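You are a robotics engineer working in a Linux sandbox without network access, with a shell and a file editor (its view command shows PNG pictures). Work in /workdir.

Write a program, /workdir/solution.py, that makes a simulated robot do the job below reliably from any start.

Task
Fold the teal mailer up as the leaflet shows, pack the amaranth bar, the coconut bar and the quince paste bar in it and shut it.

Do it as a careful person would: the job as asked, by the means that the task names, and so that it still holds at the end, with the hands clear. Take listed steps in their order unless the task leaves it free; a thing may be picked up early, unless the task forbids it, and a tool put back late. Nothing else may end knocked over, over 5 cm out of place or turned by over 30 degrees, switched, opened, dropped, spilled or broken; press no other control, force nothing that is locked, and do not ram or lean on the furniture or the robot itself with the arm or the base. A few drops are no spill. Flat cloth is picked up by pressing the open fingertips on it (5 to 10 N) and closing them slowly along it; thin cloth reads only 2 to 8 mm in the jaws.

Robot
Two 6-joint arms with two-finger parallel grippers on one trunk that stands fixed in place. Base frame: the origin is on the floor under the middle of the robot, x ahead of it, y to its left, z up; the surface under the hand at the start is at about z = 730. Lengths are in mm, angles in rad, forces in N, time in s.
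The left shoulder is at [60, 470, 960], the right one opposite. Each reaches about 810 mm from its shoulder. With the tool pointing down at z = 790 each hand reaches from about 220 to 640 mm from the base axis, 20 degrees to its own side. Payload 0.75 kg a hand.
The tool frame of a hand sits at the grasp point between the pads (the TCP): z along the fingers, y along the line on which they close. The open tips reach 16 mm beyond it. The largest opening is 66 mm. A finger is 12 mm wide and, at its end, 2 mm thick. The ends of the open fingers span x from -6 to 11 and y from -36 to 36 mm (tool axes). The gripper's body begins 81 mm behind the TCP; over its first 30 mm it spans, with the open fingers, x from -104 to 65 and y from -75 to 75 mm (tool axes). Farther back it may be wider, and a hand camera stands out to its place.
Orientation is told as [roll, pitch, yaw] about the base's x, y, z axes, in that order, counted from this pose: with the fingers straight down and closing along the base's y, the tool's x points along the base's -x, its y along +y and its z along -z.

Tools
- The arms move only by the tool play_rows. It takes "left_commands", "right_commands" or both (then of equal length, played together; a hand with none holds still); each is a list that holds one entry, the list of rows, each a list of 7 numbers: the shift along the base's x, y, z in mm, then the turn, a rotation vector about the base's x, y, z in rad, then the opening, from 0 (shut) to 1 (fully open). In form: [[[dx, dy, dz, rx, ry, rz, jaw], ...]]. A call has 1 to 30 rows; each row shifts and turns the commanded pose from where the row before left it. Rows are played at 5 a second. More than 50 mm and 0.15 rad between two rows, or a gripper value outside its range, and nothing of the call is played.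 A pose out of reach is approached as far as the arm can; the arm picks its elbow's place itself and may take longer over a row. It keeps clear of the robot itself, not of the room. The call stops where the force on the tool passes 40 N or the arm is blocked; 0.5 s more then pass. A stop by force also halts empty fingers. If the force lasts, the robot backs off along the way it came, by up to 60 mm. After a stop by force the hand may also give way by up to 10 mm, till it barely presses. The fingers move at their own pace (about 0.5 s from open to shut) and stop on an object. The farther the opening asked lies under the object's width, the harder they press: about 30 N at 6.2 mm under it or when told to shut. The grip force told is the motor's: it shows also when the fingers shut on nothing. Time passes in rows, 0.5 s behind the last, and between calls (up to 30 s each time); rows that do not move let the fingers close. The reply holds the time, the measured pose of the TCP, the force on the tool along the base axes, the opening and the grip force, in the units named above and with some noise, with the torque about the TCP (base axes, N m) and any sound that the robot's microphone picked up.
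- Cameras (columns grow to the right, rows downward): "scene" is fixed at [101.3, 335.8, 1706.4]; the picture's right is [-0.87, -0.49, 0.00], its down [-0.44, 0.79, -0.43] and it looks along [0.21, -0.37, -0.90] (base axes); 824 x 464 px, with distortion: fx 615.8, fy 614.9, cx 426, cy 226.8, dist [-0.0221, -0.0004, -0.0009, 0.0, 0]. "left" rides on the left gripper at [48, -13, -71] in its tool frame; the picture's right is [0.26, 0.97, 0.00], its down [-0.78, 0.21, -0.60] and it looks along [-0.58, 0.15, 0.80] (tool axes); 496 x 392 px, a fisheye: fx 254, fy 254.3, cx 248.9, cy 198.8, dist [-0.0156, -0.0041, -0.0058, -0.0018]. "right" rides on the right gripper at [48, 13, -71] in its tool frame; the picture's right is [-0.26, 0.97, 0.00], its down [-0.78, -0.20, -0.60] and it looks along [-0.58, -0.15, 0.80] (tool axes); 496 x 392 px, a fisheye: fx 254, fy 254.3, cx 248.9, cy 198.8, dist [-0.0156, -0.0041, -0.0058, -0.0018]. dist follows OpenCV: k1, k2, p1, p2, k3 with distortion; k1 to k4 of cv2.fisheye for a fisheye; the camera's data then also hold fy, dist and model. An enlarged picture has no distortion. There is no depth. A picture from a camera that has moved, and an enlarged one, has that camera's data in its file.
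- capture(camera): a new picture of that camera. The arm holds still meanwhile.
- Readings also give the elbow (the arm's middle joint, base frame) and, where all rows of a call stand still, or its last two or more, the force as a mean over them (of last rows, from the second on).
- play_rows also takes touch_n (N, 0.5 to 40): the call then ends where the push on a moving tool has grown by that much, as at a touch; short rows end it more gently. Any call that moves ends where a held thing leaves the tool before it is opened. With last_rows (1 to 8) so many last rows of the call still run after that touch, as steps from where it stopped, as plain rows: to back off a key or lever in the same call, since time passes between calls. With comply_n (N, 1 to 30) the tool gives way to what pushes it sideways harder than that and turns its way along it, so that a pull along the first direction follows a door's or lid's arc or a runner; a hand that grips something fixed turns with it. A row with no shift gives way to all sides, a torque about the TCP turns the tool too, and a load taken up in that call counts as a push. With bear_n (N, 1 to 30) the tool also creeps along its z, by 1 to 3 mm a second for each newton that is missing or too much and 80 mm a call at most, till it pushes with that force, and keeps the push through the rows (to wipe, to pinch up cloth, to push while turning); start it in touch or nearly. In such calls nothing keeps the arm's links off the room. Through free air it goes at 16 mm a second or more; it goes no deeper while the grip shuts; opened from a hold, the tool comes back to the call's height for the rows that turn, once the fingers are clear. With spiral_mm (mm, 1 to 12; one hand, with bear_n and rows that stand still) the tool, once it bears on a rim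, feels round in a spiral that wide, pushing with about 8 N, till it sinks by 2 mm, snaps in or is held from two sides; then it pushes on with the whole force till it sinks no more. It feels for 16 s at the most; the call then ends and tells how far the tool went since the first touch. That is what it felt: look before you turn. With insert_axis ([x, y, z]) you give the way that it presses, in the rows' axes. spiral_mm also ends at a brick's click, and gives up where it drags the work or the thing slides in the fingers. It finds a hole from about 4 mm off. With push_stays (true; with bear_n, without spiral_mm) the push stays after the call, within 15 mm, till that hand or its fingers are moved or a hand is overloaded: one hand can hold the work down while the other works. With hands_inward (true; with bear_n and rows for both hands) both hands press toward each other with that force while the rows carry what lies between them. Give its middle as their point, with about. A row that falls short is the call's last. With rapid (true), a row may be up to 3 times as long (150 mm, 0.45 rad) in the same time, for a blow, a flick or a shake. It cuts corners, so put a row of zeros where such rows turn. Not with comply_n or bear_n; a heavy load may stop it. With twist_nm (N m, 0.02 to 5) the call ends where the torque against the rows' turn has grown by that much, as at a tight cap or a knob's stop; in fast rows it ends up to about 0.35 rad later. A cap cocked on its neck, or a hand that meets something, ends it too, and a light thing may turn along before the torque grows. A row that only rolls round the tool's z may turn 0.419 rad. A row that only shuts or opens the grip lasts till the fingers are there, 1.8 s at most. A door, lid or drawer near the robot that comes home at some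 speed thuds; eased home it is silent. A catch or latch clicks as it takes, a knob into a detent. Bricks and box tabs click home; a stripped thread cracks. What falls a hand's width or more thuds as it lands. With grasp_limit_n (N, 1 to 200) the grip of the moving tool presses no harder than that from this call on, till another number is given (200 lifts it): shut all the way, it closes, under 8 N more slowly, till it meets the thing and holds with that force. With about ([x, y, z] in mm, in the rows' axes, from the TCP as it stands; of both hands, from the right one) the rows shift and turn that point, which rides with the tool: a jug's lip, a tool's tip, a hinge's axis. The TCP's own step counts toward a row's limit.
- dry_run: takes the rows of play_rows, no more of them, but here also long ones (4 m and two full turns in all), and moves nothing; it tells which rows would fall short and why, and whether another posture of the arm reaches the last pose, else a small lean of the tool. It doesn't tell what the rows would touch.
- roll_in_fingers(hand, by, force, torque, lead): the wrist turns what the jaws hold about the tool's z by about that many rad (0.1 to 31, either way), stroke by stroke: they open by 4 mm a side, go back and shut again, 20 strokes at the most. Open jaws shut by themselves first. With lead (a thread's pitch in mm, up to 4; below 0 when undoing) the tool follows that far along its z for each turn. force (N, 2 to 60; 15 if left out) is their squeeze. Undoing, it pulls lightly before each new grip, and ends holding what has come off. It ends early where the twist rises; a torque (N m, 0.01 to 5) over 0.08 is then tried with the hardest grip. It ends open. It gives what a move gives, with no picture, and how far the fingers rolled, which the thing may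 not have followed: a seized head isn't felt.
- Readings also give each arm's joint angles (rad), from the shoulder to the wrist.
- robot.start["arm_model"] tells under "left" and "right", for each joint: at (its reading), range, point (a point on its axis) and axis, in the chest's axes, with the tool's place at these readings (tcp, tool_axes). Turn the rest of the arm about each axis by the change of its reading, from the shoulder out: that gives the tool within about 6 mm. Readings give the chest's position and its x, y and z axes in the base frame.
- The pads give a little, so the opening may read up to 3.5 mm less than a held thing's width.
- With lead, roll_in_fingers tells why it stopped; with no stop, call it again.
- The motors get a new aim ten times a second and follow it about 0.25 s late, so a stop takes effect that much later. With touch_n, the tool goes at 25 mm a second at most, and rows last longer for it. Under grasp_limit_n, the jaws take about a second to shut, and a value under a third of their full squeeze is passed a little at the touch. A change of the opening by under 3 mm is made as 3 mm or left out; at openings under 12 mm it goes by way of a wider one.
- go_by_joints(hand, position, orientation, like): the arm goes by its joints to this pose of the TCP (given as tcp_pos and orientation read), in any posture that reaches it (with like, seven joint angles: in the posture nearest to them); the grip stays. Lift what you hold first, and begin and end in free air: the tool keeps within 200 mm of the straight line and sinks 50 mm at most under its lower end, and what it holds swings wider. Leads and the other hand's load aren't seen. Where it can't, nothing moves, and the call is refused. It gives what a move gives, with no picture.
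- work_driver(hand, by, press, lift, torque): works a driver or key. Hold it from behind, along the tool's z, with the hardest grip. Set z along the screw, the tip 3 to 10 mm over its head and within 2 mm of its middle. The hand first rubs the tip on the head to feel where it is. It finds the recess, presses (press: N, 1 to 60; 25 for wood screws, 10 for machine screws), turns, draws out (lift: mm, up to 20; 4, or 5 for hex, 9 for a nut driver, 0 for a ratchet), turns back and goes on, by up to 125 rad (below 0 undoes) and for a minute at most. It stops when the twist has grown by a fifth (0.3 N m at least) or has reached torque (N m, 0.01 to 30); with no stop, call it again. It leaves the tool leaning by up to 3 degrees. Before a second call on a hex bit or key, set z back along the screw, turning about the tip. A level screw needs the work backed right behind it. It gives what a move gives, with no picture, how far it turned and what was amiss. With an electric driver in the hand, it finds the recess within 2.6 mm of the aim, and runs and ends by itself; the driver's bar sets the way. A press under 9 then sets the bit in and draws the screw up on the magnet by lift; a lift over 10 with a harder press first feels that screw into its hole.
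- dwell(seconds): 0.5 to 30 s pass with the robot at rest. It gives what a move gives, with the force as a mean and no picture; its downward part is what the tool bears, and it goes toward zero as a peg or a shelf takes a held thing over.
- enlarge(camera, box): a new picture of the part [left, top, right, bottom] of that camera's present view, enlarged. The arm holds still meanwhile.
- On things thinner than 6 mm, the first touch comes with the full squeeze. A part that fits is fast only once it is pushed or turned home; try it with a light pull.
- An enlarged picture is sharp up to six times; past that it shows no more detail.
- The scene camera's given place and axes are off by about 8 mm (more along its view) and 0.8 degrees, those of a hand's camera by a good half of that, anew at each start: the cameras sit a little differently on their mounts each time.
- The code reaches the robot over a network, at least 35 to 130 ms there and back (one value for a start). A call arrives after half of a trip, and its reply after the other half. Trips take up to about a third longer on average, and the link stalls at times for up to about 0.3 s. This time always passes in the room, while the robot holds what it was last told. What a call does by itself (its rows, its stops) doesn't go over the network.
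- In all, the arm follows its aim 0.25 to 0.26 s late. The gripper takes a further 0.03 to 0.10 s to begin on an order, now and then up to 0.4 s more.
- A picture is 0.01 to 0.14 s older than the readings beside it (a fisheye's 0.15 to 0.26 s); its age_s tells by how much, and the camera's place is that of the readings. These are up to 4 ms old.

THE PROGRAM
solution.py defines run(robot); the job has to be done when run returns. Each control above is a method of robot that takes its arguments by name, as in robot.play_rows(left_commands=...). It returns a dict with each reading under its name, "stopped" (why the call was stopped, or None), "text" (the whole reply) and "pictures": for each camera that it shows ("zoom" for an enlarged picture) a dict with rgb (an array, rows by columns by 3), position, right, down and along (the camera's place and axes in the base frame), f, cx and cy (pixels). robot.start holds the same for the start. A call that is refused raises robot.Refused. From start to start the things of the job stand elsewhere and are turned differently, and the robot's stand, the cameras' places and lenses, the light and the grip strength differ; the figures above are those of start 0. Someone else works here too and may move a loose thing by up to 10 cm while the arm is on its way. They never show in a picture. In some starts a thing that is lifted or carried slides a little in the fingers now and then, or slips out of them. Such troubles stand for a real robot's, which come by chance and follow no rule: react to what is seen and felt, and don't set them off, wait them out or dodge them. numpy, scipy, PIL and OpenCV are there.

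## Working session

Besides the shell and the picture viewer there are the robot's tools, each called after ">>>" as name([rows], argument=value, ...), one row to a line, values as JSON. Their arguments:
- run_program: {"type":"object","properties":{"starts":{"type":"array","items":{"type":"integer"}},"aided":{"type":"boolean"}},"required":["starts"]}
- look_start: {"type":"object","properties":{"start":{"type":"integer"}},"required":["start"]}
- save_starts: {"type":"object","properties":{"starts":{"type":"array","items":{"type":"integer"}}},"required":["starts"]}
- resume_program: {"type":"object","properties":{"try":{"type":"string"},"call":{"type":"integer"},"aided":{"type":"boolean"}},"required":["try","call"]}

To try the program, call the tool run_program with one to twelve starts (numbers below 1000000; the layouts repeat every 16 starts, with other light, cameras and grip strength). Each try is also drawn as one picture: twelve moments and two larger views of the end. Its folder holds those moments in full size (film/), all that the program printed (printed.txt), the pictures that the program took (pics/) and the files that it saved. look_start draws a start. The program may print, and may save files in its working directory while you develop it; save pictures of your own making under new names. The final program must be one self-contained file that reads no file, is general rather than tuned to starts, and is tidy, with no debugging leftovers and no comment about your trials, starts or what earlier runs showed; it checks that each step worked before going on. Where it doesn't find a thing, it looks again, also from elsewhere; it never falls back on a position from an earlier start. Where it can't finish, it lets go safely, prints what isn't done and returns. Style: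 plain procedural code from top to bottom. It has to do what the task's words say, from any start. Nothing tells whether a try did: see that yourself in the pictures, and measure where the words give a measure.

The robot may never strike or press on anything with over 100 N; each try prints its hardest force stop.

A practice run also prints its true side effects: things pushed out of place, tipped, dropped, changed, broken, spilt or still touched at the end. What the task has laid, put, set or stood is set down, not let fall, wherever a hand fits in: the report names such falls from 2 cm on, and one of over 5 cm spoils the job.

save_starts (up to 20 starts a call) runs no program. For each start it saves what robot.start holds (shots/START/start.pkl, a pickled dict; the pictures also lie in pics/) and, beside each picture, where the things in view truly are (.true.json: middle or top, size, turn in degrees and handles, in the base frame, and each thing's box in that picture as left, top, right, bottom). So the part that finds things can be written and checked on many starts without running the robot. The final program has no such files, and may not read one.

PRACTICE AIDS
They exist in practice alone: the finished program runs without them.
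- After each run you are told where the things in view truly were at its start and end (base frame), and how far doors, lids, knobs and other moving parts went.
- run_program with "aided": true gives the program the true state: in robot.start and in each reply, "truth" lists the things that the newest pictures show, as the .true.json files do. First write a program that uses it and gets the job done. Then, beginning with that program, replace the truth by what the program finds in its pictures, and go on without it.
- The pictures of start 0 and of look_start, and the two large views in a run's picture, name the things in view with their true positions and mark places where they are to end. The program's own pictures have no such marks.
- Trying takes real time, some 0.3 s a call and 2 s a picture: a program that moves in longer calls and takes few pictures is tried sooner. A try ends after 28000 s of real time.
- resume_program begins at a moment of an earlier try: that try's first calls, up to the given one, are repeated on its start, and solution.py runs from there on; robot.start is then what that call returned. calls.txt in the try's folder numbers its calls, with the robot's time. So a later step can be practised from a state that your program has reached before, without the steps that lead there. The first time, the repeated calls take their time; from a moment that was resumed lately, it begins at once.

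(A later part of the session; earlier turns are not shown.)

```bash
cd /workdir; python3 dev/final.py; sed -n 1,40p solution.py; grep -n -i -E "trial|start [0-9]|earlier|debug|TODO|truth|aided|open\(|pickle|#D|shot\(|note\(" solution.py; grep -n "#" solution.py | grep -v -- "-----" | cut -c1-170 | sed 's/  */ /g' | head -70
```

```text
unused top: ['run']
undefined: set()
unused in crease_tuck {'angle'}
attrs never read: set()
2221 lines; >120: 0 >130: []
"""Fold the teal mailer, pack the three bars in it and shut it.

The mailer is known as a set of panels joined by creases. Its outline is fitted to the cameras' pictures
before and after each fold, which tells where it lies and how far each crease is bent. One hand holds it
down while the other folds, and each crease is bent farther than needed, since the card springs back.
Lengths are in mm and forces in N; crease angles and leans are in degrees, other angles in rad.
"""
import re
import time
from itertools import chain, product
from types import SimpleNamespace

import cv2
import numpy as np
from scipy.optimize import least_squares
from scipy.spatial.transform import Rotation

LEFT, RIGHT = 'left', 'right'
SIDE = {LEFT: 1, RIGHT: -1}
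OTHER = {LEFT: RIGHT, RIGHT: LEFT}
UP = np.array([0., 0., 1.])

world = SimpleNamespace()                       # robot, newest reply, scene camera, who holds what
box = SimpleNamespace()                         # the mailer's place and crease angles
arms = {hand: SimpleNamespace() for hand in SIDE}


class Amiss(Exception):
    """A step has not gone as planned."""


# ---------------------------------------------------------------- geometry

def unit(v):
    return np.asarray(v, float) / np.linalg.norm(v)


def turn_by(vector):
    return cv2.Rodrigues(np.asarray(vector, float))[0]

23:world = SimpleNamespace() # robot, newest reply, scene camera, who holds what
24:box = SimpleNamespace() # the mailer's place and crease angles
68:# The mailer's frame lies in the middle of its floor: x to the right wall, y to the lid, z up.
71:WALL_TOP = 80. # the x of the middle of a rolled side wall's top
181:DOWN = np.diag([-1., 1., -1.]) # the tool's axes at orientation zero
182:TIP = np.array([3.5, 0, 17.3]) # between the fingers' ends, in the tool frame
185:STIFFNESS = np.array([240, 265, 227, 60, 80, 20.]) # N m per rad
186:FRICTION = np.array([3.5, 17.3, 7.8, 4.6, 4.9, 5.8]) * 1e-3 # how far a moving joint trails for it
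188:# Blocks that enclose parts of a hand with a margin: their opposite corners in the tool frame.
191:# How far an arm's readings may be off: its six joints, the shoulder's place and the fingertips' place.
502: return cv2.split(np.minimum(image * gain, 255 * gain.min())) # what is overexposed stays white
635:# The fingers as the hand's camera sees them: outline points in the tool frame and their directions.
926: for arm in arms.values(): # for the next look the arms wait elsewhere
972:FACING = -np.pi / 2 # the lid points away from the robot
973:PLATFORM = 262. # nearer than this the hands meet the robot's platform
974:# Where the mailer has to lie for the hands to reach it: x, y and yaw.
981:# Where a fingertip may press to slide it: on the flat sides, and on the wholly flat blank.
1059: centre = box.centre + shifted * shift - [0, 18 * (abs(angle) > .5), 0] # turning, it keeps off the bars
1151:SPRING_BACK = .62 # how much of a farther bend stays in a crease
1250: lift(RIGHT, 82) # clear of the tuck flap, for the fingers to shut
1307: if SIDE[hand] * off_place(place)[1] < -.2: # this hand's end has swung toward the robot
1368:# The stages of drawing an inner wall home: the grip, the pull outward and downward, and how long it lasts.
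1671: box.angles.update(lid=42, tuck=76) # as they spring back, should the lid not go down
1673: if number == len(poses) - 2: # the tuck flap is in, and the lid's edge comes down by the left fingers
1678: world.wall_spot += 2 # the left wing catches on fingers that stand too far in
1695:# From where the left camera looks over the table: x, y, the hand's lean and the side to which it leans.
1698:# Each bar's length and width, the grip that it bears, the range of its wrapper's hues and the hue of its ends.
1844: for name in sorted(found, key=lambda name: -found[name][1]): # of two that overlap, the clearer is on top
1865:LEVEL_LEANS = (22, 32, 40) # how far the hand may lean to pack the first, second and third bar
1866:PLATFORM_EDGE = (182, 836) # its x and z
1867:# Balls round the hand that must keep clear of the platform: their middle in the tool frame and their radius.
1870:# Ways to take a bar, the plainest first: the hand's lean along it, its lean beside it, and how far it is askew.
1873:SETTING_MISSES = list(product((-10, 10), (-10, 10), (-.1, .1))) # of a bar's x, y and yaw
1874:CARRY_HEIGHT = 79. # of the fingertips, for a bar to pass over the box's wall
1875:GRIP_HEIGHT = 2.5 # of the fingertips' lowest corner over a bar's underside
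2003: set_jaw(LEFT, (size[1] + 2 * min(gap, 6)) / OPENING) # leant sideways, a wide open finger meets the table
2017: if world.reply['left_width'] > BARS[name].size[1] + 2: # a finger that drags on the table stalls
2137: along = .4 * lean # the more the hand leans, the farther it keeps from the left wing
```

```bash
cd /workdir; cp -r src /tmp/src_097; cp solution.py /tmp/solution_097.py
```

```text
(no output)
```

>>> run_program(starts=[252,253,254,255,256,257,258,259,260,261,262,263])

```text
start 252: the program ran to its end; ended at 1241 s after 579 calls; force stops 0; side effects: none; picture: runs/097_start252/film.png
truly, at the start (base frame, mm): teal mailer middle [313.0, -87.0, 731.0], turned -76.0 degrees; amaranth bar middle [416.0, 150.0, 738.0], turned 26.0 degrees; teal mailer inside top [317.0, -86.0, 733.0], turned -76.0 degrees; coconut bar middle [271.0, 211.0, 738.0], turned -177.0 degrees; quince paste bar middle [523.0, 119.0, 738.0], turned -54.0 degrees; teal mailer right back ear middle [415.0, -167.0, 731.0], turned to 0.0 degrees (shut 90.0, open 0.0); teal mailer back wall middle [392.0, -67.0, 731.0], turned to -0.0 degrees (shut 90.0, open 0.0); teal mailer right outer wall middle [341.0, -197.0, 731.0], turned to -0.0 degrees (shut 90.0, open 0.0); teal mailer right lid wing middle [492.0, -139.0, 731.0], turned to 0.0 degrees (shut 90.0, open 0.0); teal mailer right wall top middle [349.0, -229.0, 731.0], turned to -0.0 degrees (shut 90.0, open 0.0); teal mailer lid middle [469.0, -48.0, 731.0], turned to -0.0 degrees (shut 90.0, open 0.0); teal mailer right inner wall middle [357.0, -260.0, 731.0], turned to -0.0 degrees (shut 90.0, open 0.0); teal mailer right front ear middle [261.0, -206.0, 731.0], turned to -0.0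 degrees (shut 90.0, open 0.0); teal mailer front wall middle [235.0, -107.0, 731.0], turned to 0.0 degrees (shut 90.0, open 0.0); teal mailer left back ear middle [365.0, 32.0, 731.0], turned to 0.0 degrees (shut 90.0, open 0.0); teal mailer tuck flap middle [542.0, -30.0, 731.0], turned to -0.0 degrees (shut 90.0, open 0.0)
truly, at the end (base frame, mm): teal mailer middle [378.0, -38.0, 731.0], turned -92.0 degrees; amaranth bar middle [376.0, -42.0, 757.0], turned -91.0 degrees; teal mailer inside top [382.0, -38.0, 733.0], turned -92.0 degrees; coconut bar middle [374.0, -39.0, 741.0], turned 89.0 degrees; quince paste bar middle [376.0, -49.0, 773.0], turned -91.0 degrees; folded t-shirt middle [333.0, -385.0, 761.0], turned -89.0 degrees; folded t-shirt middle [325.0, -393.0, 740.0], turned -91.0 degrees; teal mailer right wall top middle [376.0, -118.0, 791.0], turned to 82.6 degrees (shut 90.0, open 0.0); teal mailer right outer wall middle [376.0, -121.0, 761.0], turned to 89.6 degrees (shut 90.0, open 0.0); teal mailer left wall top middle [380.0, 43.0, 791.0], turned to 84.7 degrees (shut 90.0, open 0.0); teal mailer right front ear middle [346.0, -117.0, 760.0], turned to 89.4 degrees (shut 90.0, open 0.0); teal mailer right inner wall middle [376.0, -114.0, 763.0], turned to 96.6 degrees (shut 90.0, open 0.0); teal mailer right lid wing middle [377.0, -108.0, 767.0], turned to 93.5 degrees (shut 90.0, open 0.0); teal mailer right back ear middle [404.0, -118.0, 759.0], turned to 89.5 degrees (shut 90.0, open 0.0); teal mailer left outer wall middle [380.0, 46.0, 761.0], turned to 89.5 degrees (shut 90.0, open 0.0); teal mailer left front ear middle [350.0, 43.0, 760.0], turned to 89.4 degrees (shut 90.0, open 0.0)
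truly, parts that move: teal mailer right back ear turns from 90 (shut) to 0 (open) degrees: 0 at the start, -1.1 to 145.4 on the way, 89.5 at the end; teal mailer back wall turns from 90 (shut) to 0 (open) degrees: -0 at the start, -0 to 93.4 on the way, 91.3 at the end; teal mailer right outer wall turns from 90 (shut) to 0 (open) degrees: -0 at the start, -0 to 90.5 on the way, 89.6 at the end; teal mailer right lid wing turns from 90 (shut) to 0 (open) degrees: 0 at the start, 0 to 156.4 on the way, 93.5 at the end; teal mailer right wall top turns from 90 (shut) to 0 (open) degrees: -0 at the start, -0.1 to 98.6 on the way, 82.6 at the end; teal mailer lid turns from 90 (shut) to 0 (open) degrees: -0 at the start, -83.4 to 91.4 on the way, 91.3 at the end; teal mailer right inner wall turns from 90 (shut) to 0 (open) degrees: -0 at the start, -0 to 108 on the way, 96.6 at the end; teal mailer right front ear turns from 90 (shut) to 0 (open) degrees: -0 at the start, -8.6 to 139.9 on the way, 89.4 at the end
pack the third bar: the fingers do not get down beside the quince paste bar

start 253: the program ran to its end; ended at 1285 s after 606 calls; force stops 0; side effects: none; picture: runs/097_start253/film.png
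truly, at the start (base frame, mm): teal mailer middle [391.0, -138.0, 731.0], turned -117.0 degrees; amaranth bar middle [449.0, 93.0, 738.0], turned 7.0 degrees; teal mailer inside top [394.0, -140.0, 733.0], turned -117.0 degrees; coconut bar middle [302.0, 123.0, 738.0], turned -92.0 degrees; quince paste bar middle [443.0, 161.0, 738.0], turned -13.0 degrees; teal mailer back wall middle [463.0, -175.0, 731.0], turned to -0.0 degrees (shut 90.0, open 0.0); teal mailer front wall middle [319.0, -102.0, 731.0], turned to 0.0 degrees (shut 90.0, open 0.0); teal mailer right outer wall middle [340.0, -239.0, 731.0], turned to -0.0 degrees (shut 90.0, open 0.0); teal mailer left outer wall middle [442.0, -38.0, 731.0], turned to -0.0 degrees (shut 90.0, open 0.0); teal mailer right back ear middle [415.0, -266.0, 731.0], turned to 0.0 degrees (shut 90.0, open 0.0); teal mailer right front ear middle [274.0, -194.0, 731.0], turned to -0.0 degrees (shut 90.0, open 0.0); teal mailer left back ear middle [508.0, -83.0, 731.0], turned to 0.0 degrees (shut 90.0, open 0.0); teal mailer left front ear middle [366.0, -11.0, 731.0], turned to -0.0 degrees (shut 90.0, open 0.0); teal mailer right wall top middle [325.0, -268.0, 731.0], turned to -0.0 degrees (shut 90.0, open 0.0); teal mailer left wall top middle [457.0, -8.0, 731.0], turned to -0.0 degrees (shut 90.0, open 0.0); teal mailer lid middle [534.0, -211.0, 731.0], turned to -0.0 degrees (shut 90.0, open 0.0)
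truly, at the end (base frame, mm): teal mailer middle [365.0, -36.0, 731.0], turned -90.0 degrees; amaranth bar middle [363.0, -43.0, 757.0], turned -90.0 degrees; teal mailer inside top [369.0, -36.0, 733.0], turned -90.0 degrees; coconut bar middle [363.0, -45.0, 773.0], turned -90.0 degrees; quince paste bar middle [365.0, -42.0, 741.0], turned -90.0 degrees; folded t-shirt middle [383.0, -435.0, 761.0], turned -89.0 degrees; folded t-shirt middle [375.0, -443.0, 740.0], turned -91.0 degrees; teal mailer right wall top middle [365.0, -116.0, 791.0], turned to 84.3 degrees (shut 90.0, open 0.0); teal mailer right outer wall middle [365.0, -119.0, 761.0], turned to 89.6 degrees (shut 90.0, open 0.0); teal mailer left wall top middle [365.0, 45.0, 791.0], turned to 84.9 degrees (shut 90.0, open 0.0); teal mailer right front ear middle [336.0, -116.0, 760.0], turned to 89.4 degrees (shut 90.0, open 0.0); teal mailer right inner wall middle [365.0, -112.0, 763.0], turned to 95.0 degrees (shut 90.0, open 0.0); teal mailer right lid wing middle [366.0, -105.0, 767.0], turned to 96.3 degrees (shut 90.0, open 0.0); teal mailer right back ear middle [393.0, -116.0, 759.0], turned to 89.5 degrees (shut 90.0, open 0.0); teal mailer left outer wall middle [365.0, 48.0, 761.0], turned to 89.5 degrees (shut 90.0, open 0.0); teal mailer left front ear middle [336.0, 44.0, 760.0], turned to 89.4 degrees (shut 90.0, open 0.0)
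truly, parts that move: teal mailer back wall turns from 90 (shut) to 0 (open) degrees: -0 at the start, -0 to 93.7 on the way, 90.7 at the end; teal mailer front wall turns from 90 (shut) to 0 (open) degrees: 0 at the start, 0 to 138.6 on the way, 89.1 at the end; teal mailer right outer wall turns from 90 (shut) to 0 (open) degrees: -0 at the start, -0.1 to 90.5 on the way, 89.6 at the end; teal mailer left outer wall turns from 90 (shut) to 0 (open) degrees: -0 at the start, -0.1 to 90.9 on the way, 89.5 at the end; teal mailer right back ear turns from 90 (shut) to 0 (open) degrees: 0 at the start, -1.2 to 148.9 on the way, 89.5 at the end; teal mailer right front ear turns from 90 (shut) to 0 (open) degrees: -0 at the start, -7.9 to 147.5 on the way, 89.4 at the end; teal mailer left back ear turns from 90 (shut) to 0 (open) degrees: 0 at the start, -7.2 to 154.6 on the way, 89.5 at the end; teal mailer left front ear turns from 90 (shut) to 0 (open) degrees: -0 at the start, -7.9 to 150.9 on the way, 89.4 at the end

start 254: the program ran to its end; ended at 1261 s after 567 calls; force stops 0; side effects: none; picture: runs/097_start254/film.png
truly, at the start (base frame, mm): teal mailer middle [438.0, -93.0, 731.0], turned -130.0 degrees; amaranth bar middle [334.0, 78.0, 738.0], turned -100.0 degrees; teal mailer inside top [441.0, -96.0, 733.0], turned -130.0 degrees; coconut bar middle [259.0, 122.0, 738.0], turned 108.0 degrees; quince paste bar middle [597.0, 139.0, 738.0], turned 160.0 degrees; teal mailer right front ear middle [311.0, -120.0, 731.0], turned to -0.0 degrees (shut 90.0, open 0.0); teal mailer right outer wall middle [365.0, -180.0, 731.0], turned to -0.0 degrees (shut 90.0, open 0.0); teal mailer front wall middle [376.0,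 -41.0, 731.0], turned to 0.0 degrees (shut 90.0, open 0.0); teal mailer right wall top middle [344.0, -205.0, 731.0], turned to -0.0 degrees (shut 90.0, open 0.0); teal mailer right inner wall middle [323.0, -229.0, 731.0], turned to -0.0 degrees (shut 90.0, open 0.0); teal mailer right back ear middle [433.0, -223.0, 731.0], turned to 0.0 degrees (shut 90.0, open 0.0); teal mailer back wall middle [500.0, -146.0, 731.0], turned to -0.0 degrees (shut 90.0, open 0.0); teal mailer left front ear middle [443.0, 36.0, 731.0], turned to -0.0 degrees (shut 90.0, open 0.0); teal mailer left outer wall middle [511.0, -7.0, 731.0], turned to -0.0 degrees (shut 90.0, open 0.0); teal mailer right lid wing middle [500.0, -268.0, 731.0], turned to 0.0 degrees (shut 90.0, open 0.0); teal mailer left back ear middle [565.0, -66.0, 731.0], turned to 0.0 degrees (shut 90.0, open 0.0)
truly, at the end (base frame, mm): teal mailer middle [373.0, -32.0, 731.0], turned -89.0 degrees; amaranth bar middle [370.0, -35.0, 757.0], turned -89.0 degrees; teal mailer inside top [377.0, -32.0, 733.0], turned -89.0 degrees; coconut bar middle [370.0, -40.0, 741.0], turned 91.0 degrees; quince paste bar middle [370.0, -40.0, 773.0], turned 91.0 degrees; teal mailer right wall top middle [374.0, -112.0, 791.0], turned to 81.8 degrees (shut 90.0, open 0.0); folded t-shirt middle [383.0, -485.0, 761.0], turned -89.0 degrees; teal mailer left wall top middle [372.0, 48.0, 791.0], turned to 85.4 degrees (shut 90.0, open 0.0); teal mailer right outer wall middle [374.0, -116.0, 761.0], turned to 89.6 degrees (shut 90.0, open 0.0); folded t-shirt middle [375.0, -493.0, 740.0], turned -91.0 degrees; teal mailer right front ear middle [344.0, -113.0, 760.0], turned to 89.4 degrees (shut 90.0, open 0.0); teal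 mailer right inner wall middle [374.0, -109.0, 763.0], turned to 97.4 degrees (shut 90.0, open 0.0); teal mailer right lid wing middle [375.0, -101.0, 767.0], turned to 97.1 degrees (shut 90.0, open 0.0); teal mailer right back ear middle [402.0, -112.0, 759.0], turned to 89.5 degrees (shut 90.0, open 0.0); teal mailer left outer wall middle [372.0, 51.0, 761.0], turned to 89.5 degrees (shut 90.0, open 0.0); teal mailer left front ear middle [343.0, 48.0, 760.0], turned to 89.4 degrees (shut 90.0, open 0.0)
truly, parts that move: teal mailer right front ear turns from 90 (shut) to 0 (open) degrees: -0 at the start, -11.9 to 149.5 on the way, 89.4 at the end; teal mailer right outer wall turns from 90 (shut) to 0 (open) degrees: -0 at the start, -0 to 90.5 on the way, 89.6 at the end; teal mailer front wall turns from 90 (shut) to 0 (open) degrees: 0 at the start, 0 to 140.6 on the way, 89.1 at the end; teal mailer right wall top turns from 90 (shut) to 0 (open) degrees: -0 at the start, -0.7 to 98.6 on the way, 81.8 at the end; teal mailer right inner wall turns from 90 (shut) to 0 (open) degrees: -0 at the start, -0 to 107.1 on the way, 97.4 at the end; teal mailer right back ear turns from 90 (shut) to 0 (open) degrees: 0 at the start, -1.1 to 149.8 on the way, 89.5 at the end; teal mailer back wall turns from 90 (shut) to 0 (open) degrees: -0 at the start, -0 to 94.9 on the way, 90.8 at the end; teal mailer left front ear turns from 90 (shut) to 0 (open) degrees: -0 at the start, -11.9 to 145.7 on the way, 89.4 at the end

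start 255: the program ran to its end; ended at 1155 s after 524 calls; force stops 0; side effects: none; picture: runs/097_start255/film.png
truly, at the start (base frame, mm): teal mailer middle [295.0, -44.0, 731.0], turned -120.0 degrees; amaranth bar middle [446.0, 205.0, 738.0], turned -85.0 degrees; teal mailer inside top [299.0, -46.0, 733.0], turned -120.0 degrees; coconut bar middle [249.0, 225.0, 738.0], turned -98.0 degrees; quince paste bar middle [563.0, 185.0, 738.0], turned 134.0 degrees; teal mailer back wall middle [366.0, -85.0, 731.0], turned to -0.0 degrees (shut 90.0, open 0.0); teal mailer front wall middle [225.0, -5.0, 731.0], turned to 0.0 degrees (shut 90.0, open 0.0); teal mailer right outer wall middle [239.0, -143.0, 731.0], turned to -0.0 degrees (shut 90.0, open 0.0); teal mailer right back ear middle [314.0, -173.0, 731.0], turned to 0.0 degrees (shut 90.0, open 0.0); teal mailer right front ear middle [175.0, -94.0, 731.0], turned to -0.0 degrees (shut 90.0, open 0.0); teal mailer right wall top middle [223.0, -171.0, 731.0], turned to -0.0 degrees (shut 90.0, open 0.0); teal mailer left outer wall middle [351.0, 54.0, 731.0], turned to -0.0 degrees (shut 90.0, open 0.0); teal mailer left back ear middle [415.0, 5.0, 731.0], turned to 0.0 degrees (shut 90.0, open 0.0); teal mailer left front ear middle [277.0, 84.0, 731.0], turned to -0.0 degrees (shut 90.0, open 0.0); teal mailer right inner wall middle [207.0, -199.0, 731.0], turned to -0.0 degrees (shut 90.0, open 0.0); teal mailer lid middle [435.0, -124.0, 731.0], turned to -0.0 degrees (shut 90.0, open 0.0)
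truly, at the end (base frame, mm): teal mailer middle [372.0, -36.0, 731.0], turned -89.0 degrees; amaranth bar middle [373.0, -38.0, 757.0], turned -90.0 degrees; teal mailer inside top [376.0, -36.0, 733.0], turned -89.0 degrees; coconut bar middle [371.0, -46.0, 773.0], turned -88.0 degrees; quince paste bar middle [370.0, -41.0, 741.0], turned 91.0 degrees; folded t-shirt middle [334.0, -381.0, 761.0], turned -90.0 degrees; folded t-shirt middle [327.0, -396.0, 740.0], turned -92.0 degrees; teal mailer right wall top middle [373.0, -117.0, 791.0], turned to 83.0 degrees (shut 90.0, open 0.0); teal mailer left wall top middle [371.0, 44.0, 791.0], turned to 83.0 degrees (shut 90.0, open 0.0); teal mailer right outer wall middle [373.0, -120.0, 761.0], turned to 89.6 degrees (shut 90.0, open 0.0); teal mailer right front ear middle [344.0, -117.0, 760.0], turned to 89.4 degrees (shut 90.0, open 0.0); teal mailer right inner wall middle [373.0, -113.0, 763.0], turned to 96.3 degrees (shut 90.0, open 0.0); teal mailer right lid wing middle [374.0, -106.0, 767.0], turned to 96.6 degrees (shut 90.0, open 0.0); teal mailer right back ear middle [401.0, -116.0, 759.0], turned to 89.5 degrees (shut 90.0, open 0.0); teal mailer left outer wall middle [371.0, 47.0, 761.0], turned to 89.6 degrees (shut 90.0, open 0.0); teal mailer left front ear middle [342.0, 43.0, 760.0], turned to 89.4 degrees (shut 90.0, open 0.0)
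truly, parts that move: teal mailer back wall turns from 90 (shut) to 0 (open) degrees: -0 at the start, -0 to 93.7 on the way, 91.2 at the end; teal mailer front wall turns from 90 (shut) to 0 (open) degrees: 0 at the start, 0 to 139.6 on the way, 89.1 at the end; teal mailer right outer wall turns from 90 (shut) to 0 (open) degrees: -0 at the start, -0 to 90.5 on the way, 89.6 at the end; teal mailer right back ear turns from 90 (shut) to 0 (open) degrees: 0 at the start, -1.2 to 147.9 on the way, 89.5 at the end; teal mailer right front ear turns from 90 (shut) to 0 (open) degrees: -0 at the start, -9.9 to 146.1 on the way, 89.4 at the end; teal mailer right wall top turns from 90 (shut) to 0 (open) degrees: -0 at the start, -0.7 to 98.6 on the way, 83 at the end; teal mailer left outer wall turns from 90 (shut) to 0 (open) degrees: -0 at the start, -0 to 90.7 on the way, 89.6 at the end; teal mailer left back ear turns from 90 (shut) to 0 (open) degrees: 0 at the start, -7.2 to 153.8 on the way, 89.5 at the end

start 256: the program ran to its end; ended at 1324 s after 595 calls; force stops 0; side effects: none; picture: runs/097_start256/film.png
truly, at the start (base frame, mm): teal mailer middle [243.0, -29.0, 731.0], turned -93.0 degrees; amaranth bar middle [468.0, 235.0, 738.0], turned 36.0 degrees; teal mailer inside top [247.0, -29.0, 733.0], turned -93.0 degrees; coconut bar middle [345.0, 233.0, 738.0], turned -76.0 degrees; quince paste bar middle [437.0, 146.0, 738.0], turned -8.0 degrees; teal mailer back wall middle [324.0, -33.0, 731.0], turned to -0.0 degrees (shut 90.0, open 0.0); teal mailer lid middle [404.0, -38.0, 731.0], turned to -0.0 degrees (shut 90.0, open 0.0); teal mailer right lid wing middle [399.0, -131.0, 731.0], turned to 0.0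 degrees (shut 90.0, open 0.0); teal mailer right back ear middle [317.0, -136.0, 731.0], turned to 0.0 degrees (shut 90.0, open 0.0); teal mailer left lid wing middle [409.0, 56.0, 731.0], turned to 0.0 degrees (shut 90.0, open 0.0); teal mailer left back ear middle [328.0, 69.0, 731.0], turned to 0.0 degrees (shut 90.0, open 0.0); teal mailer tuck flap middle [479.0, -42.0, 731.0], turned to -0.0 degrees (shut 90.0, open 0.0); teal mailer right outer wall middle [237.0, -142.0, 731.0], turned to -0.0 degrees (shut 90.0, open 0.0); teal mailer left outer wall middle [249.0, 84.0, 731.0], turned to -0.0 degrees (shut 90.0, open 0.0); teal mailer right wall top middle [236.0, -175.0, 731.0], turned to -0.0 degrees (shut 90.0, open 0.0); teal mailer front wall middle [163.0, -25.0, 731.0], turned to -0.0 degrees (shut 90.0, open 0.0)
truly, at the end (base frame, mm): teal mailer middle [382.0, -29.0, 731.0], turned -90.0 degrees; amaranth bar middle [380.0, -35.0, 773.0], turned -90.0 degrees; teal mailer inside top [386.0, -29.0, 733.0], turned -90.0 degrees; coconut bar middle [381.0, -30.0, 741.0], turned -90.0 degrees; quince paste bar middle [381.0, -34.0, 757.0], turned -89.0 degrees; folded t-shirt middle [333.0, -385.0, 761.0], turned -89.0 degrees; folded t-shirt middle [325.0, -393.0, 740.0], turned -91.0 degrees; teal mailer right wall top middle [382.0, -109.0, 791.0], turned to 82.3 degrees (shut 90.0, open 0.0); teal mailer left wall top middle [381.0, 51.0, 791.0], turned to 83.3 degrees (shut 90.0, open 0.0); teal mailer right outer wall middle [382.0, -112.0, 761.0], turned to 89.6 degrees (shut 90.0, open 0.0); teal mailer right front ear middle [353.0, -109.0, 760.0], turned to 89.4 degrees (shut 90.0, open 0.0); teal mailer right inner wall middle [382.0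, -105.0, 763.0], turned to 96.9 degrees (shut 90.0, open 0.0); teal mailer left outer wall middle [381.0, 55.0, 761.0], turned to 89.6 degrees (shut 90.0, open 0.0); teal mailer right lid wing middle [383.0, -98.0, 767.0], turned to 96.0 degrees (shut 90.0, open 0.0); teal mailer right back ear middle [410.0, -109.0, 759.0], turned to 89.5 degrees (shut 90.0, open 0.0); teal mailer left front ear middle [352.0, 51.0, 760.0], turned to 89.4 degrees (shut 90.0, open 0.0)
truly, parts that move: teal mailer back wall turns from 90 (shut) to 0 (open) degrees: -0 at the start, -0 to 93.8 on the way, 91.3 at the end; teal mailer lid turns from 90 (shut) to 0 (open) degrees: -0 at the start, -83.4 to 91.4 on the way, 91.3 at the end; teal mailer right lid wing turns from 90 (shut) to 0 (open) degrees: 0 at the start, 0 to 160.6 on the way, 96 at the end; teal mailer right back ear turns from 90 (shut) to 0 (open) degrees: 0 at the start, -1.1 to 146.3 on the way, 89.5 at the end; teal mailer left lid wing turns from 90 (shut) to 0 (open) degrees: 0 at the start, 0 to 158 on the way, 94.7 at the end; teal mailer left back ear turns from 90 (shut) to 0 (open) degrees: 0 at the start, -7.5 to 154.5 on the way, 90.1 at the end; teal mailer tuck flap turns from 90 (shut) to 0 (open) degrees: -0 at the start, -0 to 139.9 on the way, 88.2 at the end; teal mailer right outer wall turns from 90 (shut) to 0 (open) degrees: -0 at the start, -0 to 90.5 on the way, 89.6 at the end
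pack the third bar: a move was cut short (stopped in row 6 (left hand): the held thing left the tool; the commanded pose is now the measured one)

start 257: the program ran to its end; ended at 1262 s after 594 calls; force stops 0; side effects: none; picture: runs/097_start257/film.png
truly, at the start (base frame, mm): teal mailer middle [412.0, -172.0, 731.0], turned -144.0 degrees; amaranth bar middle [414.0, 88.0, 738.0], turned -7.0 degrees; teal mailer inside top [414.0, -175.0, 733.0], turned -144.0 degrees; coconut bar middle [298.0, 120.0, 738.0], turned 11.0 degrees; quince paste bar middle [559.0, 105.0, 738.0], turned -37.0 degrees; teal mailer right front ear middle [282.0, -167.0, 731.0], turned to -0.0 degrees (shut 90.0, open 0.0); teal mailer front wall middle [365.0, -106.0, 731.0], turned to 0.0 degrees (shut 90.0, open 0.0); teal mailer right outer wall middle [320.0, -238.0, 731.0], turned to -0.0 degrees (shut 90.0, open 0.0); teal mailer right wall top middle [294.0, -257.0, 731.0], turned to -0.0 degrees (shut 90.0, open 0.0); teal mailer right inner wall middle [268.0, -276.0, 731.0], turned to -0.0 degrees (shut 90.0, open 0.0); teal mailer right back ear middle [376.0, -296.0, 731.0], turned to 0.0 degrees (shut 90.0, open 0.0); teal mailer left front ear middle [448.0, -47.0, 731.0], turned to -0.0 degrees (shut 90.0, open 0.0); teal mailer back wall middle [459.0, -238.0, 731.0], turned to -0.0 degrees (shut 90.0, open 0.0); teal mailer left outer wall middle [504.0, -106.0, 731.0], turned to -0.0 degrees (shut 90.0, open 0.0); teal mailer left wall top middle [530.0, -86.0, 731.0], turned to -0.0 degrees (shut 90.0, open 0.0); teal mailer left back ear middle [542.0, -176.0, 731.0], turned to 0.0 degrees (shut 90.0, open 0.0)
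truly, at the end (base frame, mm): teal mailer middle [370.0, -41.0, 731.0], turned -90.0 degrees; amaranth bar middle [367.0, -47.0, 773.0], turned -91.0 degrees; teal mailer inside top [374.0, -41.0, 733.0], turned -90.0 degrees; coconut bar middle [369.0, -45.0, 741.0], turned -90.0 degrees; quince paste bar middle [370.0, -44.0, 757.0], turned -90.0 degrees; folded t-shirt middle [383.0, -485.0, 761.0], turned -89.0 degrees; teal mailer right wall top middle [369.0, -121.0, 791.0], turned to 84.0 degrees (shut 90.0, open 0.0); teal mailer left wall top middle [370.0, 40.0, 791.0], turned to 86.0 degrees (shut 90.0, open 0.0); folded t-shirt middle [375.0, -493.0, 740.0], turned -91.0 degrees; teal mailer right outer wall middle [369.0, -124.0, 761.0], turned to 89.6 degrees (shut 90.0, open 0.0); teal mailer right front ear middle [340.0, -121.0, 760.0], turned to 89.4 degrees (shut 90.0, open 0.0); teal mailer right inner wall middle [369.0, -117.0, 763.0], turned to 95.3 degrees (shut 90.0, open 0.0); teal mailer right lid wing middle [370.0, -110.0, 767.0], turned to 96.6 degrees (shut 90.0, open 0.0); teal mailer right back ear middle [397.0, -121.0, 759.0], turned to 89.5 degrees (shut 90.0, open 0.0); teal mailer left outer wall middle [370.0, 43.0, 761.0], turned to 89.5 degrees (shut 90.0, open 0.0); teal mailer left front ear middle [341.0, 40.0, 760.0], turned to 89.4 degrees (shut 90.0, open 0.0)
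truly, parts that move: teal mailer right front ear turns from 90 (shut) to 0 (open) degrees: -0 at the start, -9.2 to 144.5 on the way, 89.4 at the end; teal mailer front wall turns from 90 (shut) to 0 (open) degrees: 0 at the start, 0 to 139.2 on the way, 89.1 at the end; teal mailer right outer wall turns from 90 (shut) to 0 (open) degrees: -0 at the start, -0.1 to 90.5 on the way, 89.6 at the end; teal mailer right wall top turns from 90 (shut) to 0 (open) degrees: -0 at the start, -0.3 to 98.5 on the way, 84 at the end; teal mailer right inner wall turns from 90 (shut) to 0 (open) degrees: -0 at the start, -0 to 108.7 on the way, 95.3 at the end; teal mailer right back ear turns from 90 (shut) to 0 (open) degrees: 0 at the start, -1.2 to 148.8 on the way, 89.5 at the end; teal mailer left front ear turns from 90 (shut) to 0 (open) degrees: -0 at the start, -9.2 to 139.3 on the way, 89.4 at the end; teal mailer back wall turns from 90 (shut) to 0 (open) degrees: -0 at the start, -0 to 94 on the way, 90.7 at the end

start 258: the program ran to its end; ended at 1321 s after 616 calls; force stops 0; side effects: none; picture: runs/097_start258/film.png
truly, at the start (base frame, mm): teal mailer middle [337.0, -115.0, 731.0], turned -56.0 degrees; amaranth bar middle [429.0, 137.0, 738.0], turned 8.0 degrees; teal mailer inside top [340.0, -113.0, 733.0], turned -56.0 degrees; coconut bar middle [301.0, 150.0, 738.0], turned 9.0 degrees; quince paste bar middle [605.0, 141.0, 738.0], turned -95.0 degrees; teal mailer front wall middle [270.0, -160.0, 731.0], turned to 0.0 degrees (shut 90.0, open 0.0); teal mailer back wall middle [404.0, -70.0, 731.0], turned to -0.0 degrees (shut 90.0, open 0.0); teal mailer left outer wall middle [274.0, -21.0, 731.0], turned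 to -0.0 degrees (shut 90.0, open 0.0); teal mailer right outer wall middle [400.0, -209.0, 731.0], turned to -0.0 degrees (shut 90.0, open 0.0); teal mailer left front ear middle [213.0, -74.0, 731.0], turned to -0.0 degrees (shut 90.0, open 0.0); teal mailer right front ear middle [328.0, -244.0, 731.0], turned to -0.0 degrees (shut 90.0, open 0.0); teal mailer left back ear middle [345.0, 14.0, 731.0], turned to 0.0 degrees (shut 90.0, open 0.0); teal mailer right back ear middle [460.0, -156.0, 731.0], turned to 0.0 degrees (shut 90.0, open 0.0); teal mailer left wall top middle [255.0, 6.0, 731.0], turned to -0.0 degrees (shut 90.0, open 0.0); teal mailer right wall top middle [418.0, -236.0, 731.0], turned to -0.0 degrees (shut 90.0, open 0.0); teal mailer lid middle [470.0, -25.0, 731.0], turned to -0.0 degrees (shut 90.0, open 0.0)
truly, at the end (base frame, mm): teal mailer middle [370.0, -42.0, 731.0], turned -90.0 degrees; amaranth bar middle [368.0, -46.0, 741.0], turned -90.0 degrees; teal mailer inside top [374.0, -42.0, 733.0], turned -90.0 degrees; folded t-shirt middle [383.0, -435.0, 761.0], turned -89.0 degrees; folded t-shirt middle [375.0, -443.0, 740.0], turned -91.0 degrees; teal mailer right wall top middle [369.0, -122.0, 791.0], turned to 82.3 degrees (shut 90.0, open 0.0); teal mailer right outer wall middle [369.0, -125.0, 761.0], turned to 89.6 degrees (shut 90.0, open 0.0); teal mailer left wall top middle [370.0, 38.0, 790.0], turned to 94.1 degrees (shut 90.0, open 0.0); teal mailer right front ear middle [340.0, -122.0, 760.0], turned to 89.4 degrees (shut 90.0, open 0.0); teal mailer right inner wall middle [369.0, -118.0, 763.0], turned to 96.9 degrees (shut 90.0, open 0.0); teal mailer right lid wing middle [370.0, -111.0, 767.0],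 turned to 96.4 degrees (shut 90.0, open 0.0); teal mailer left outer wall middle [370.0, 42.0, 761.0], turned to 89.6 degrees (shut 90.0, open 0.0); teal mailer left front ear middle [340.0, 38.0, 760.0], turned to 89.4 degrees (shut 90.0, open 0.0); teal mailer left lid wing middle [371.0, 30.0, 767.0], turned to 91.2 degrees (shut 90.0, open 0.0); teal mailer left inner wall middle [370.0, 35.0, 761.0], turned to 85.1 degrees (shut 90.0, open 0.0); teal mailer lid middle [370.0, -42.0, 788.0], turned to 91.3 degrees (shut 90.0, open 0.0)
truly, parts that move: teal mailer front wall turns from 90 (shut) to 0 (open) degrees: 0 at the start, 0 to 138.8 on the way, 89.1 at the end; teal mailer back wall turns from 90 (shut) to 0 (open) degrees: -0 at the start, -0 to 94.2 on the way, 91.3 at the end; teal mailer left outer wall turns from 90 (shut) to 0 (open) degrees: -0 at the start, -0 to 90.5 on the way, 89.6 at the end; teal mailer right outer wall turns from 90 (shut) to 0 (open) degrees: -0 at the start, -0 to 90.5 on the way, 89.6 at the end; teal mailer left front ear turns from 90 (shut) to 0 (open) degrees: -0 at the start, -8.3 to 144.8 on the way, 89.4 at the end; teal mailer right front ear turns from 90 (shut) to 0 (open) degrees: -0 at the start, -8.3 to 148.3 on the way, 89.4 at the end; teal mailer left back ear turns from 90 (shut) to 0 (open) degrees: 0 at the start, -7.8 to 153.2 on the way, 89.5 at the end; teal mailer right back ear turns from 90 (shut) to 0 (open) degrees: 0 at the start, -1.2 to 146.8 on the way, 89.5 at the end
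make room on the table: a move was cut short (stopped in row 3 (left hand): the held thing left the tool; the commanded pose is now the measured one)
shut the lid: the left fingers have slipped off the wall

start 259: the program ran to its end; ended at 1215 s after 551 calls; force stops 0; side effects: none; picture: runs/097_start259/film.png
truly, at the start (base frame, mm): teal mailer middle [348.0, -111.0, 731.0], turned -68.0 degrees; amaranth bar middle [469.0, 162.0, 738.0], turned -83.0 degrees; teal mailer inside top [352.0, -110.0, 733.0], turned -68.0 degrees; coconut bar middle [371.0, 143.0, 738.0], turned 134.0 degrees; quince paste bar middle [570.0, 153.0, 738.0], turned 21.0 degrees; teal mailer front wall middle [274.0, -142.0, 731.0], turned to 0.0 degrees (shut 90.0, open 0.0); teal mailer back wall middle [424.0, -80.0, 731.0], turned to -0.0 degrees (shut 90.0, open 0.0); teal mailer left outer wall middle [306.0, -6.0, 731.0], turned to -0.0 degrees (shut 90.0, open 0.0); teal mailer right outer wall middle [391.0, -216.0, 731.0], turned to -0.0 degrees (shut 90.0, open 0.0); teal mailer left front ear middle [236.0, -46.0, 731.0], turned to -0.0 degrees (shut 90.0, open 0.0); teal mailer right front ear middle [314.0, -236.0, 731.0], turned to -0.0 degrees (shut 90.0, open 0.0); teal mailer left back ear middle [383.0, 14.0, 731.0], turned to 0.0 degrees (shut 90.0, open 0.0); teal mailer right back ear middle [461.0, -176.0, 731.0], turned to 0.0 degrees (shut 90.0, open 0.0); teal mailer left wall top middle [293.0, 24.0, 731.0], turned to -0.0 degrees (shut 90.0, open 0.0); teal mailer left inner wall middle [281.0, 54.0, 731.0], turned to -0.0 degrees (shut 90.0, open 0.0); teal mailer right wall top middle [404.0, -246.0, 731.0], turned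 to -0.0 degrees (shut 90.0, open 0.0)
truly, at the end (base frame, mm): teal mailer middle [375.0, -40.0, 731.0], turned -90.0 degrees; amaranth bar middle [373.0, -43.0, 741.0], turned -90.0 degrees; teal mailer inside top [379.0, -40.0, 733.0], turned -90.0 degrees; coconut bar middle [374.0, -43.0, 757.0], turned 90.0 degrees; quince paste bar middle [373.0, -45.0, 773.0], turned -90.0 degrees; folded t-shirt middle [383.0, -435.0, 761.0], turned -89.0 degrees; folded t-shirt middle [375.0, -443.0, 740.0], turned -91.0 degrees; teal mailer right wall top middle [375.0, -120.0, 791.0], turned to 81.4 degrees (shut 90.0, open 0.0); teal mailer left wall top middle [375.0, 40.0, 791.0], turned to 83.1 degrees (shut 90.0, open 0.0); teal mailer right outer wall middle [375.0, -124.0, 761.0], turned to 89.6 degrees (shut 90.0, open 0.0); teal mailer right front ear middle [345.0, -120.0, 760.0], turned to 89.4 degrees (shut 90.0, open 0.0); teal mailer right inner wall middle [375.0, -117.0, 763.0], turned to 97.8 degrees (shut 90.0, open 0.0); teal mailer right lid wing middle [376.0, -110.0, 767.0], turned to 95.8 degrees (shut 90.0, open 0.0); teal mailer right back ear middle [403.0, -120.0, 759.0], turned to 89.5 degrees (shut 90.0, open 0.0); teal mailer left outer wall middle [375.0, 43.0, 761.0], turned to 89.6 degrees (shut 90.0, open 0.0); teal mailer left front ear middle [345.0, 40.0, 760.0], turned to 89.4 degrees (shut 90.0, open 0.0)
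truly, parts that move: teal mailer front wall turns from 90 (shut) to 0 (open) degrees: 0 at the start, 0 to 140 on the way, 89.1 at the end; teal mailer back wall turns from 90 (shut) to 0 (open) degrees: -0 at the start, -0 to 94.6 on the way, 90.6 at the end; teal mailer left outer wall turns from 90 (shut) to 0 (open) degrees: -0 at the start, -0 to 90.6 on the way, 89.6 at the end; teal mailer right outer wall turns from 90 (shut) to 0 (open) degrees: -0 at the start, -0 to 90.5 on the way, 89.6 at the end; teal mailer left front ear turns from 90 (shut) to 0 (open) degrees: -0 at the start, -10.7 to 150.4 on the way, 89.4 at the end; teal mailer right front ear turns from 90 (shut) to 0 (open) degrees: -0 at the start, -10.7 to 148.6 on the way, 89.4 at the end; teal mailer left back ear turns from 90 (shut) to 0 (open) degrees: 0 at the start, -7.2 to 154.6 on the way, 90.2 at the end; teal mailer right back ear turns from 90 (shut) to 0 (open) degrees: 0 at the start, -1.1 to 144.9 on the way, 89.5 at the end
pack the first bar: a move was cut short (stopped in row 6 (left hand): the held thing left the tool; the commanded pose is now the measured one)

start 260: the program ran to its end; ended at 1171 s after 534 calls; force stops 0; side effects: none; picture: runs/097_start260/film.png
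truly, at the start (base frame, mm): teal mailer middle [347.0, -99.0, 731.0], turned -66.0 degrees; amaranth bar middle [437.0, 149.0, 738.0], turned -96.0 degrees; teal mailer inside top [350.0, -97.0, 733.0], turned -66.0 degrees; coconut bar middle [350.0, 193.0, 738.0], turned 164.0 degrees; quince paste bar middle [604.0, 192.0, 738.0], turned -162.0 degrees; teal mailer left lid wing middle [456.0, 52.0, 731.0], turned to 0.0 degrees (shut 90.0, open 0.0); teal mailer left back ear middle [378.0, 27.0, 731.0], turned to 0.0 degrees (shut 90.0, open 0.0); teal mailer left inner wall middle [275.0, 64.0, 731.0], turned to -0.0 degrees (shut 90.0, open 0.0); teal mailer front wall middle [273.0, -131.0, 731.0], turned to 0.0 degrees (shut 90.0, open 0.0); teal mailer left wall top middle [288.0, 35.0, 731.0], turned to -0.0 degrees (shut 90.0, open 0.0); teal mailer right outer wall middle [393.0, -202.0, 731.0], turned to -0.0 degrees (shut 90.0, open 0.0); teal mailer right front ear middle [315.0, -224.0, 731.0], turned to -0.0 degrees (shut 90.0, open 0.0); teal mailer back wall middle [421.0, -66.0, 731.0], turned to -0.0 degrees (shut 90.0, open 0.0); teal mailer left outer wall middle [301.0, 5.0, 731.0], turned to -0.0 degrees (shut 90.0, open 0.0); teal mailer right wall top middle [406.0, -232.0, 731.0], turned to -0.0 degrees (shut 90.0, open 0.0); teal mailer left front ear middle [233.0, -37.0, 731.0], turned to -0.0 degrees (shut 90.0, open 0.0)
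truly, at the end (base frame, mm): teal mailer middle [371.0, -39.0, 731.0], turned -91.0 degrees; amaranth bar middle [369.0, -43.0, 757.0], turned -91.0 degrees; teal mailer inside top [375.0, -39.0, 733.0], turned -91.0 degrees; coconut bar middle [370.0, -43.0, 741.0], turned 89.0 degrees; quince paste bar middle [370.0, -42.0, 773.0], turned 89.0 degrees; folded t-shirt middle [383.0, -435.0, 761.0], turned -89.0 degrees; folded t-shirt middle [375.0, -443.0, 740.0], turned -91.0 degrees; teal mailer right wall top middle [369.0, -119.0, 791.0], turned to 80.8 degrees (shut 90.0, open 0.0); teal mailer left wall top middle [373.0, 41.0, 791.0], turned to 81.8 degrees (shut 90.0, open 0.0); teal mailer right outer wall middle [369.0, -123.0, 761.0], turned to 89.6 degrees (shut 90.0, open 0.0); teal mailer right front ear middle [340.0, -118.0, 760.0], turned to 89.4 degrees (shut 90.0, open 0.0); teal mailer right inner wall middle [369.0, -115.0, 763.0], turned to 98.4 degrees (shut 90.0, open 0.0); teal mailer right lid wing middle [371.0, -109.0, 767.0], turned to 96.5 degrees (shut 90.0, open 0.0); teal mailer right back ear middle [398.0, -120.0, 759.0], turned to 89.5 degrees (shut 90.0, open 0.0); teal mailer left outer wall middle [373.0, 44.0, 761.0], turned to 89.6 degrees (shut 90.0, open 0.0); teal mailer left front ear middle [344.0, 42.0, 760.0], turned to 89.4 degrees (shut 90.0, open 0.0)
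truly, parts that move: teal mailer left lid wing turns from 90 (shut) to 0 (open) degrees: 0 at the start, 0 to 158.5 on the way, 94.8 at the end; teal mailer left back ear turns from 90 (shut) to 0 (open) degrees: 0 at the start, -7.6 to 155.8 on the way, 89.5 at the end; teal mailer left inner wall turns from 90 (shut) to 0 (open) degrees: -0 at the start, -0 to 109.7 on the way, 97.4 at the end; teal mailer front wall turns from 90 (shut) to 0 (open) degrees: 0 at the start, 0 to 139.2 on the way, 89.1 at the end; teal mailer left wall top turns from 90 (shut) to 0 (open) degrees: -0 at the start, -0.5 to 89.1 on the way, 81.8 at the end; teal mailer right outer wall turns from 90 (shut) to 0 (open) degrees: -0 at the start, -0.1 to 90.5 on the way, 89.6 at the end; teal mailer right front ear turns from 90 (shut) to 0 (open) degrees: -0 at the start, -9 to 142.4 on the way, 89.4 at the end; teal mailer back wall turns from 90 (shut) to 0 (open) degrees: -0 at the start, -0 to 94.1 on the way, 90.7 at the end

start 261: the program ran to its end; ended at 1163 s after 523 calls; force stops 0; side effects: none; picture: runs/097_start261/film.png
truly, at the start (base frame, mm): teal mailer middle [339.0, -106.0, 731.0], turned -55.0 degrees; amaranth bar middle [634.0, 163.0, 738.0], turned -57.0 degrees; teal mailer inside top [342.0, -104.0, 733.0], turned -55.0 degrees; coconut bar middle [284.0, 167.0, 738.0], turned 32.0 degrees; quince paste bar middle [518.0, 150.0, 738.0], turned -32.0 degrees; teal mailer right outer wall middle [403.0, -199.0, 731.0], turned to -0.0 degrees (shut 90.0, open 0.0); teal mailer right back ear middle [462.0, -145.0, 731.0], turned to 0.0 degrees (shut 90.0, open 0.0); teal mailer back wall middle [405.0, -60.0, 731.0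], turned to -0.0 degrees (shut 90.0, open 0.0); teal mailer right wall top middle [422.0, -226.0, 731.0], turned to -0.0 degrees (shut 90.0, open 0.0); teal mailer right front ear middle [332.0, -235.0, 731.0], turned to -0.0 degrees (shut 90.0, open 0.0); teal mailer front wall middle [272.0, -152.0, 731.0], turned to 0.0 degrees (shut 90.0, open 0.0); teal mailer right inner wall middle [440.0, -252.0, 731.0], turned to -0.0 degrees (shut 90.0, open 0.0); teal mailer left lid wing middle [417.0, 62.0, 731.0], turned to 0.0 degrees (shut 90.0, open 0.0); teal mailer right lid wing middle [524.0, -91.0, 731.0], turned to 0.0 degrees (shut 90.0, open 0.0); teal mailer lid middle [470.0, -14.0, 731.0], turned to -0.0 degrees (shut 90.0, open 0.0); teal mailer left back ear middle [346.0, 24.0, 731.0], turned to 0.0 degrees (shut 90.0, open 0.0)
truly, at the end (base frame, mm): teal mailer middle [371.0, -39.0, 731.0], turned -89.0 degrees; amaranth bar middle [370.0, -47.0, 773.0], turned -89.0 degrees; teal mailer inside top [375.0, -39.0, 733.0], turned -89.0 degrees; coconut bar middle [370.0, -43.0, 757.0], turned -89.0 degrees; quince paste bar middle [370.0, -45.0, 741.0], turned -90.0 degrees; folded t-shirt middle [383.0, -435.0, 761.0], turned -89.0 degrees; folded t-shirt middle [375.0, -443.0, 740.0], turned -91.0 degrees; teal mailer right wall top middle [372.0, -119.0, 791.0], turned to 83.3 degrees (shut 90.0, open 0.0); teal mailer left wall top middle [370.0, 41.0, 791.0], turned to 86.2 degrees (shut 90.0, open 0.0); teal mailer right outer wall middle [372.0, -122.0, 761.0], turned to 89.6 degrees (shut 90.0, open 0.0); teal mailer right front ear middle [343.0, -119.0, 760.0], turned to 89.4 degrees (shut 90.0, open 0.0); teal mailer right inner wall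 middle [372.0, -115.0, 763.0], turned to 95.9 degrees (shut 90.0, open 0.0); teal mailer right lid wing middle [373.0, -109.0, 767.0], turned to 95.8 degrees (shut 90.0, open 0.0); teal mailer right back ear middle [401.0, -119.0, 759.0], turned to 89.5 degrees (shut 90.0, open 0.0); teal mailer left outer wall middle [370.0, 45.0, 761.0], turned to 89.5 degrees (shut 90.0, open 0.0); teal mailer left front ear middle [341.0, 41.0, 760.0], turned to 89.4 degrees (shut 90.0, open 0.0)
truly, parts that move: teal mailer right outer wall turns from 90 (shut) to 0 (open) degrees: -0 at the start, -0 to 90.5 on the way, 89.6 at the end; teal mailer right back ear turns from 90 (shut) to 0 (open) degrees: 0 at the start, -1.2 to 149.5 on the way, 89.5 at the end; teal mailer back wall turns from 90 (shut) to 0 (open) degrees: -0 at the start, -0 to 94.3 on the way, 90.8 at the end; teal mailer right wall top turns from 90 (shut) to 0 (open) degrees: -0 at the start, -0.4 to 98.6 on the way, 83.3 at the end; teal mailer right front ear turns from 90 (shut) to 0 (open) degrees: -0 at the start, -10.5 to 147.1 on the way, 89.4 at the end; teal mailer front wall turns from 90 (shut) to 0 (open) degrees: 0 at the start, 0 to 139.8 on the way, 89.1 at the end; teal mailer right inner wall turns from 90 (shut) to 0 (open) degrees: -0 at the start, -0 to 108.8 on the way, 95.9 at the end; teal mailer left lid wing turns from 90 (shut) to 0 (open) degrees: 0 at the start, 0 to 154.4 on the way, 92.3 at the end

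start 262: the program ran to its end; ended at 1328 s after 610 calls; force stops 0; side effects: none; picture: runs/097_start262/film.png
truly, at the start (base frame, mm): teal mailer middle [335.0, -59.0, 731.0], turned -71.0 degrees; amaranth bar middle [461.0, 186.0, 738.0], turned 88.0 degrees; teal mailer inside top [339.0, -57.0, 733.0], turned -71.0 degrees; coconut bar middle [308.0, 216.0, 738.0], turned -100.0 degrees; quince paste bar middle [589.0, 168.0, 738.0], turned 136.0 degrees; teal mailer left inner wall middle [278.0, 109.0, 731.0], turned to -0.0 degrees (shut 90.0, open 0.0); teal mailer left back ear middle [377.0, 64.0, 731.0], turned to 0.0 degrees (shut 90.0, open 0.0); teal mailer left wall top middle [288.0, 79.0, 731.0], turned to -0.0 degrees (shut 90.0, open 0.0); teal mailer left lid wing middle [457.0, 82.0, 731.0], turned to 0.0 degrees (shut 90.0, open 0.0); teal mailer left outer wall middle [299.0, 48.0, 731.0], turned to -0.0 degrees (shut 90.0, open 0.0); teal mailer right outer wall middle [372.0, -166.0, 731.0], turned to -0.0 degrees (shut 90.0, open 0.0); teal mailer front wall middle [259.0, -85.0, 731.0], turned to 0.0 degrees (shut 90.0, open 0.0); teal mailer back wall middle [412.0, -32.0, 731.0], turned to -0.0 degrees (shut 90.0, open 0.0); teal mailer right front ear middle [294.0, -181.0, 731.0], turned to -0.0 degrees (shut 90.0, open 0.0); teal mailer right back ear middle [444.0, -130.0, 731.0], turned to 0.0 degrees (shut 90.0, open 0.0); teal mailer right wall top middle [383.0, -197.0, 731.0], turned to -0.0 degrees (shut 90.0, open 0.0)
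truly, at the end (base frame, mm): teal mailer middle [370.0, -31.0, 731.0], turned -88.0 degrees; amaranth bar middle [368.0, -35.0, 757.0], turned 92.0 degrees; teal mailer inside top [374.0, -31.0, 733.0], turned -88.0 degrees; coconut bar middle [371.0, -39.0, 773.0], turned -88.0 degrees; quince paste bar middle [367.0, -39.0, 741.0], turned 92.0 degrees; folded t-shirt middle [383.0, -385.0, 761.0], turned -89.0 degrees; folded t-shirt middle [375.0, -393.0, 740.0], turned -91.0 degrees; teal mailer right wall top middle [372.0, -112.0, 791.0], turned to 81.9 degrees (shut 90.0, open 0.0); teal mailer left wall top middle [368.0, 49.0, 791.0], turned to 83.5 degrees (shut 90.0, open 0.0); teal mailer right outer wall middle [373.0, -115.0, 761.0], turned to 89.6 degrees (shut 90.0, open 0.0); teal mailer right front ear middle [343.0, -112.0, 760.0], turned to 89.4 degrees (shut 90.0, open 0.0); teal mailer right inner wall middle [372.0, -108.0, 763.0], turned to 97.4 degrees (shut 90.0, open 0.0); teal mailer right lid wing middle [373.0, -100.0, 767.0], turned to 99.3 degrees (shut 90.0, open 0.0); teal mailer right back ear middle [401.0, -111.0, 759.0], turned to 89.5 degrees (shut 90.0, open 0.0); teal mailer left outer wall middle [368.0, 52.0, 761.0], turned to 89.6 degrees (shut 90.0, open 0.0); teal mailer left front ear middle [339.0, 48.0, 760.0], turned to 89.4 degrees (shut 90.0, open 0.0)
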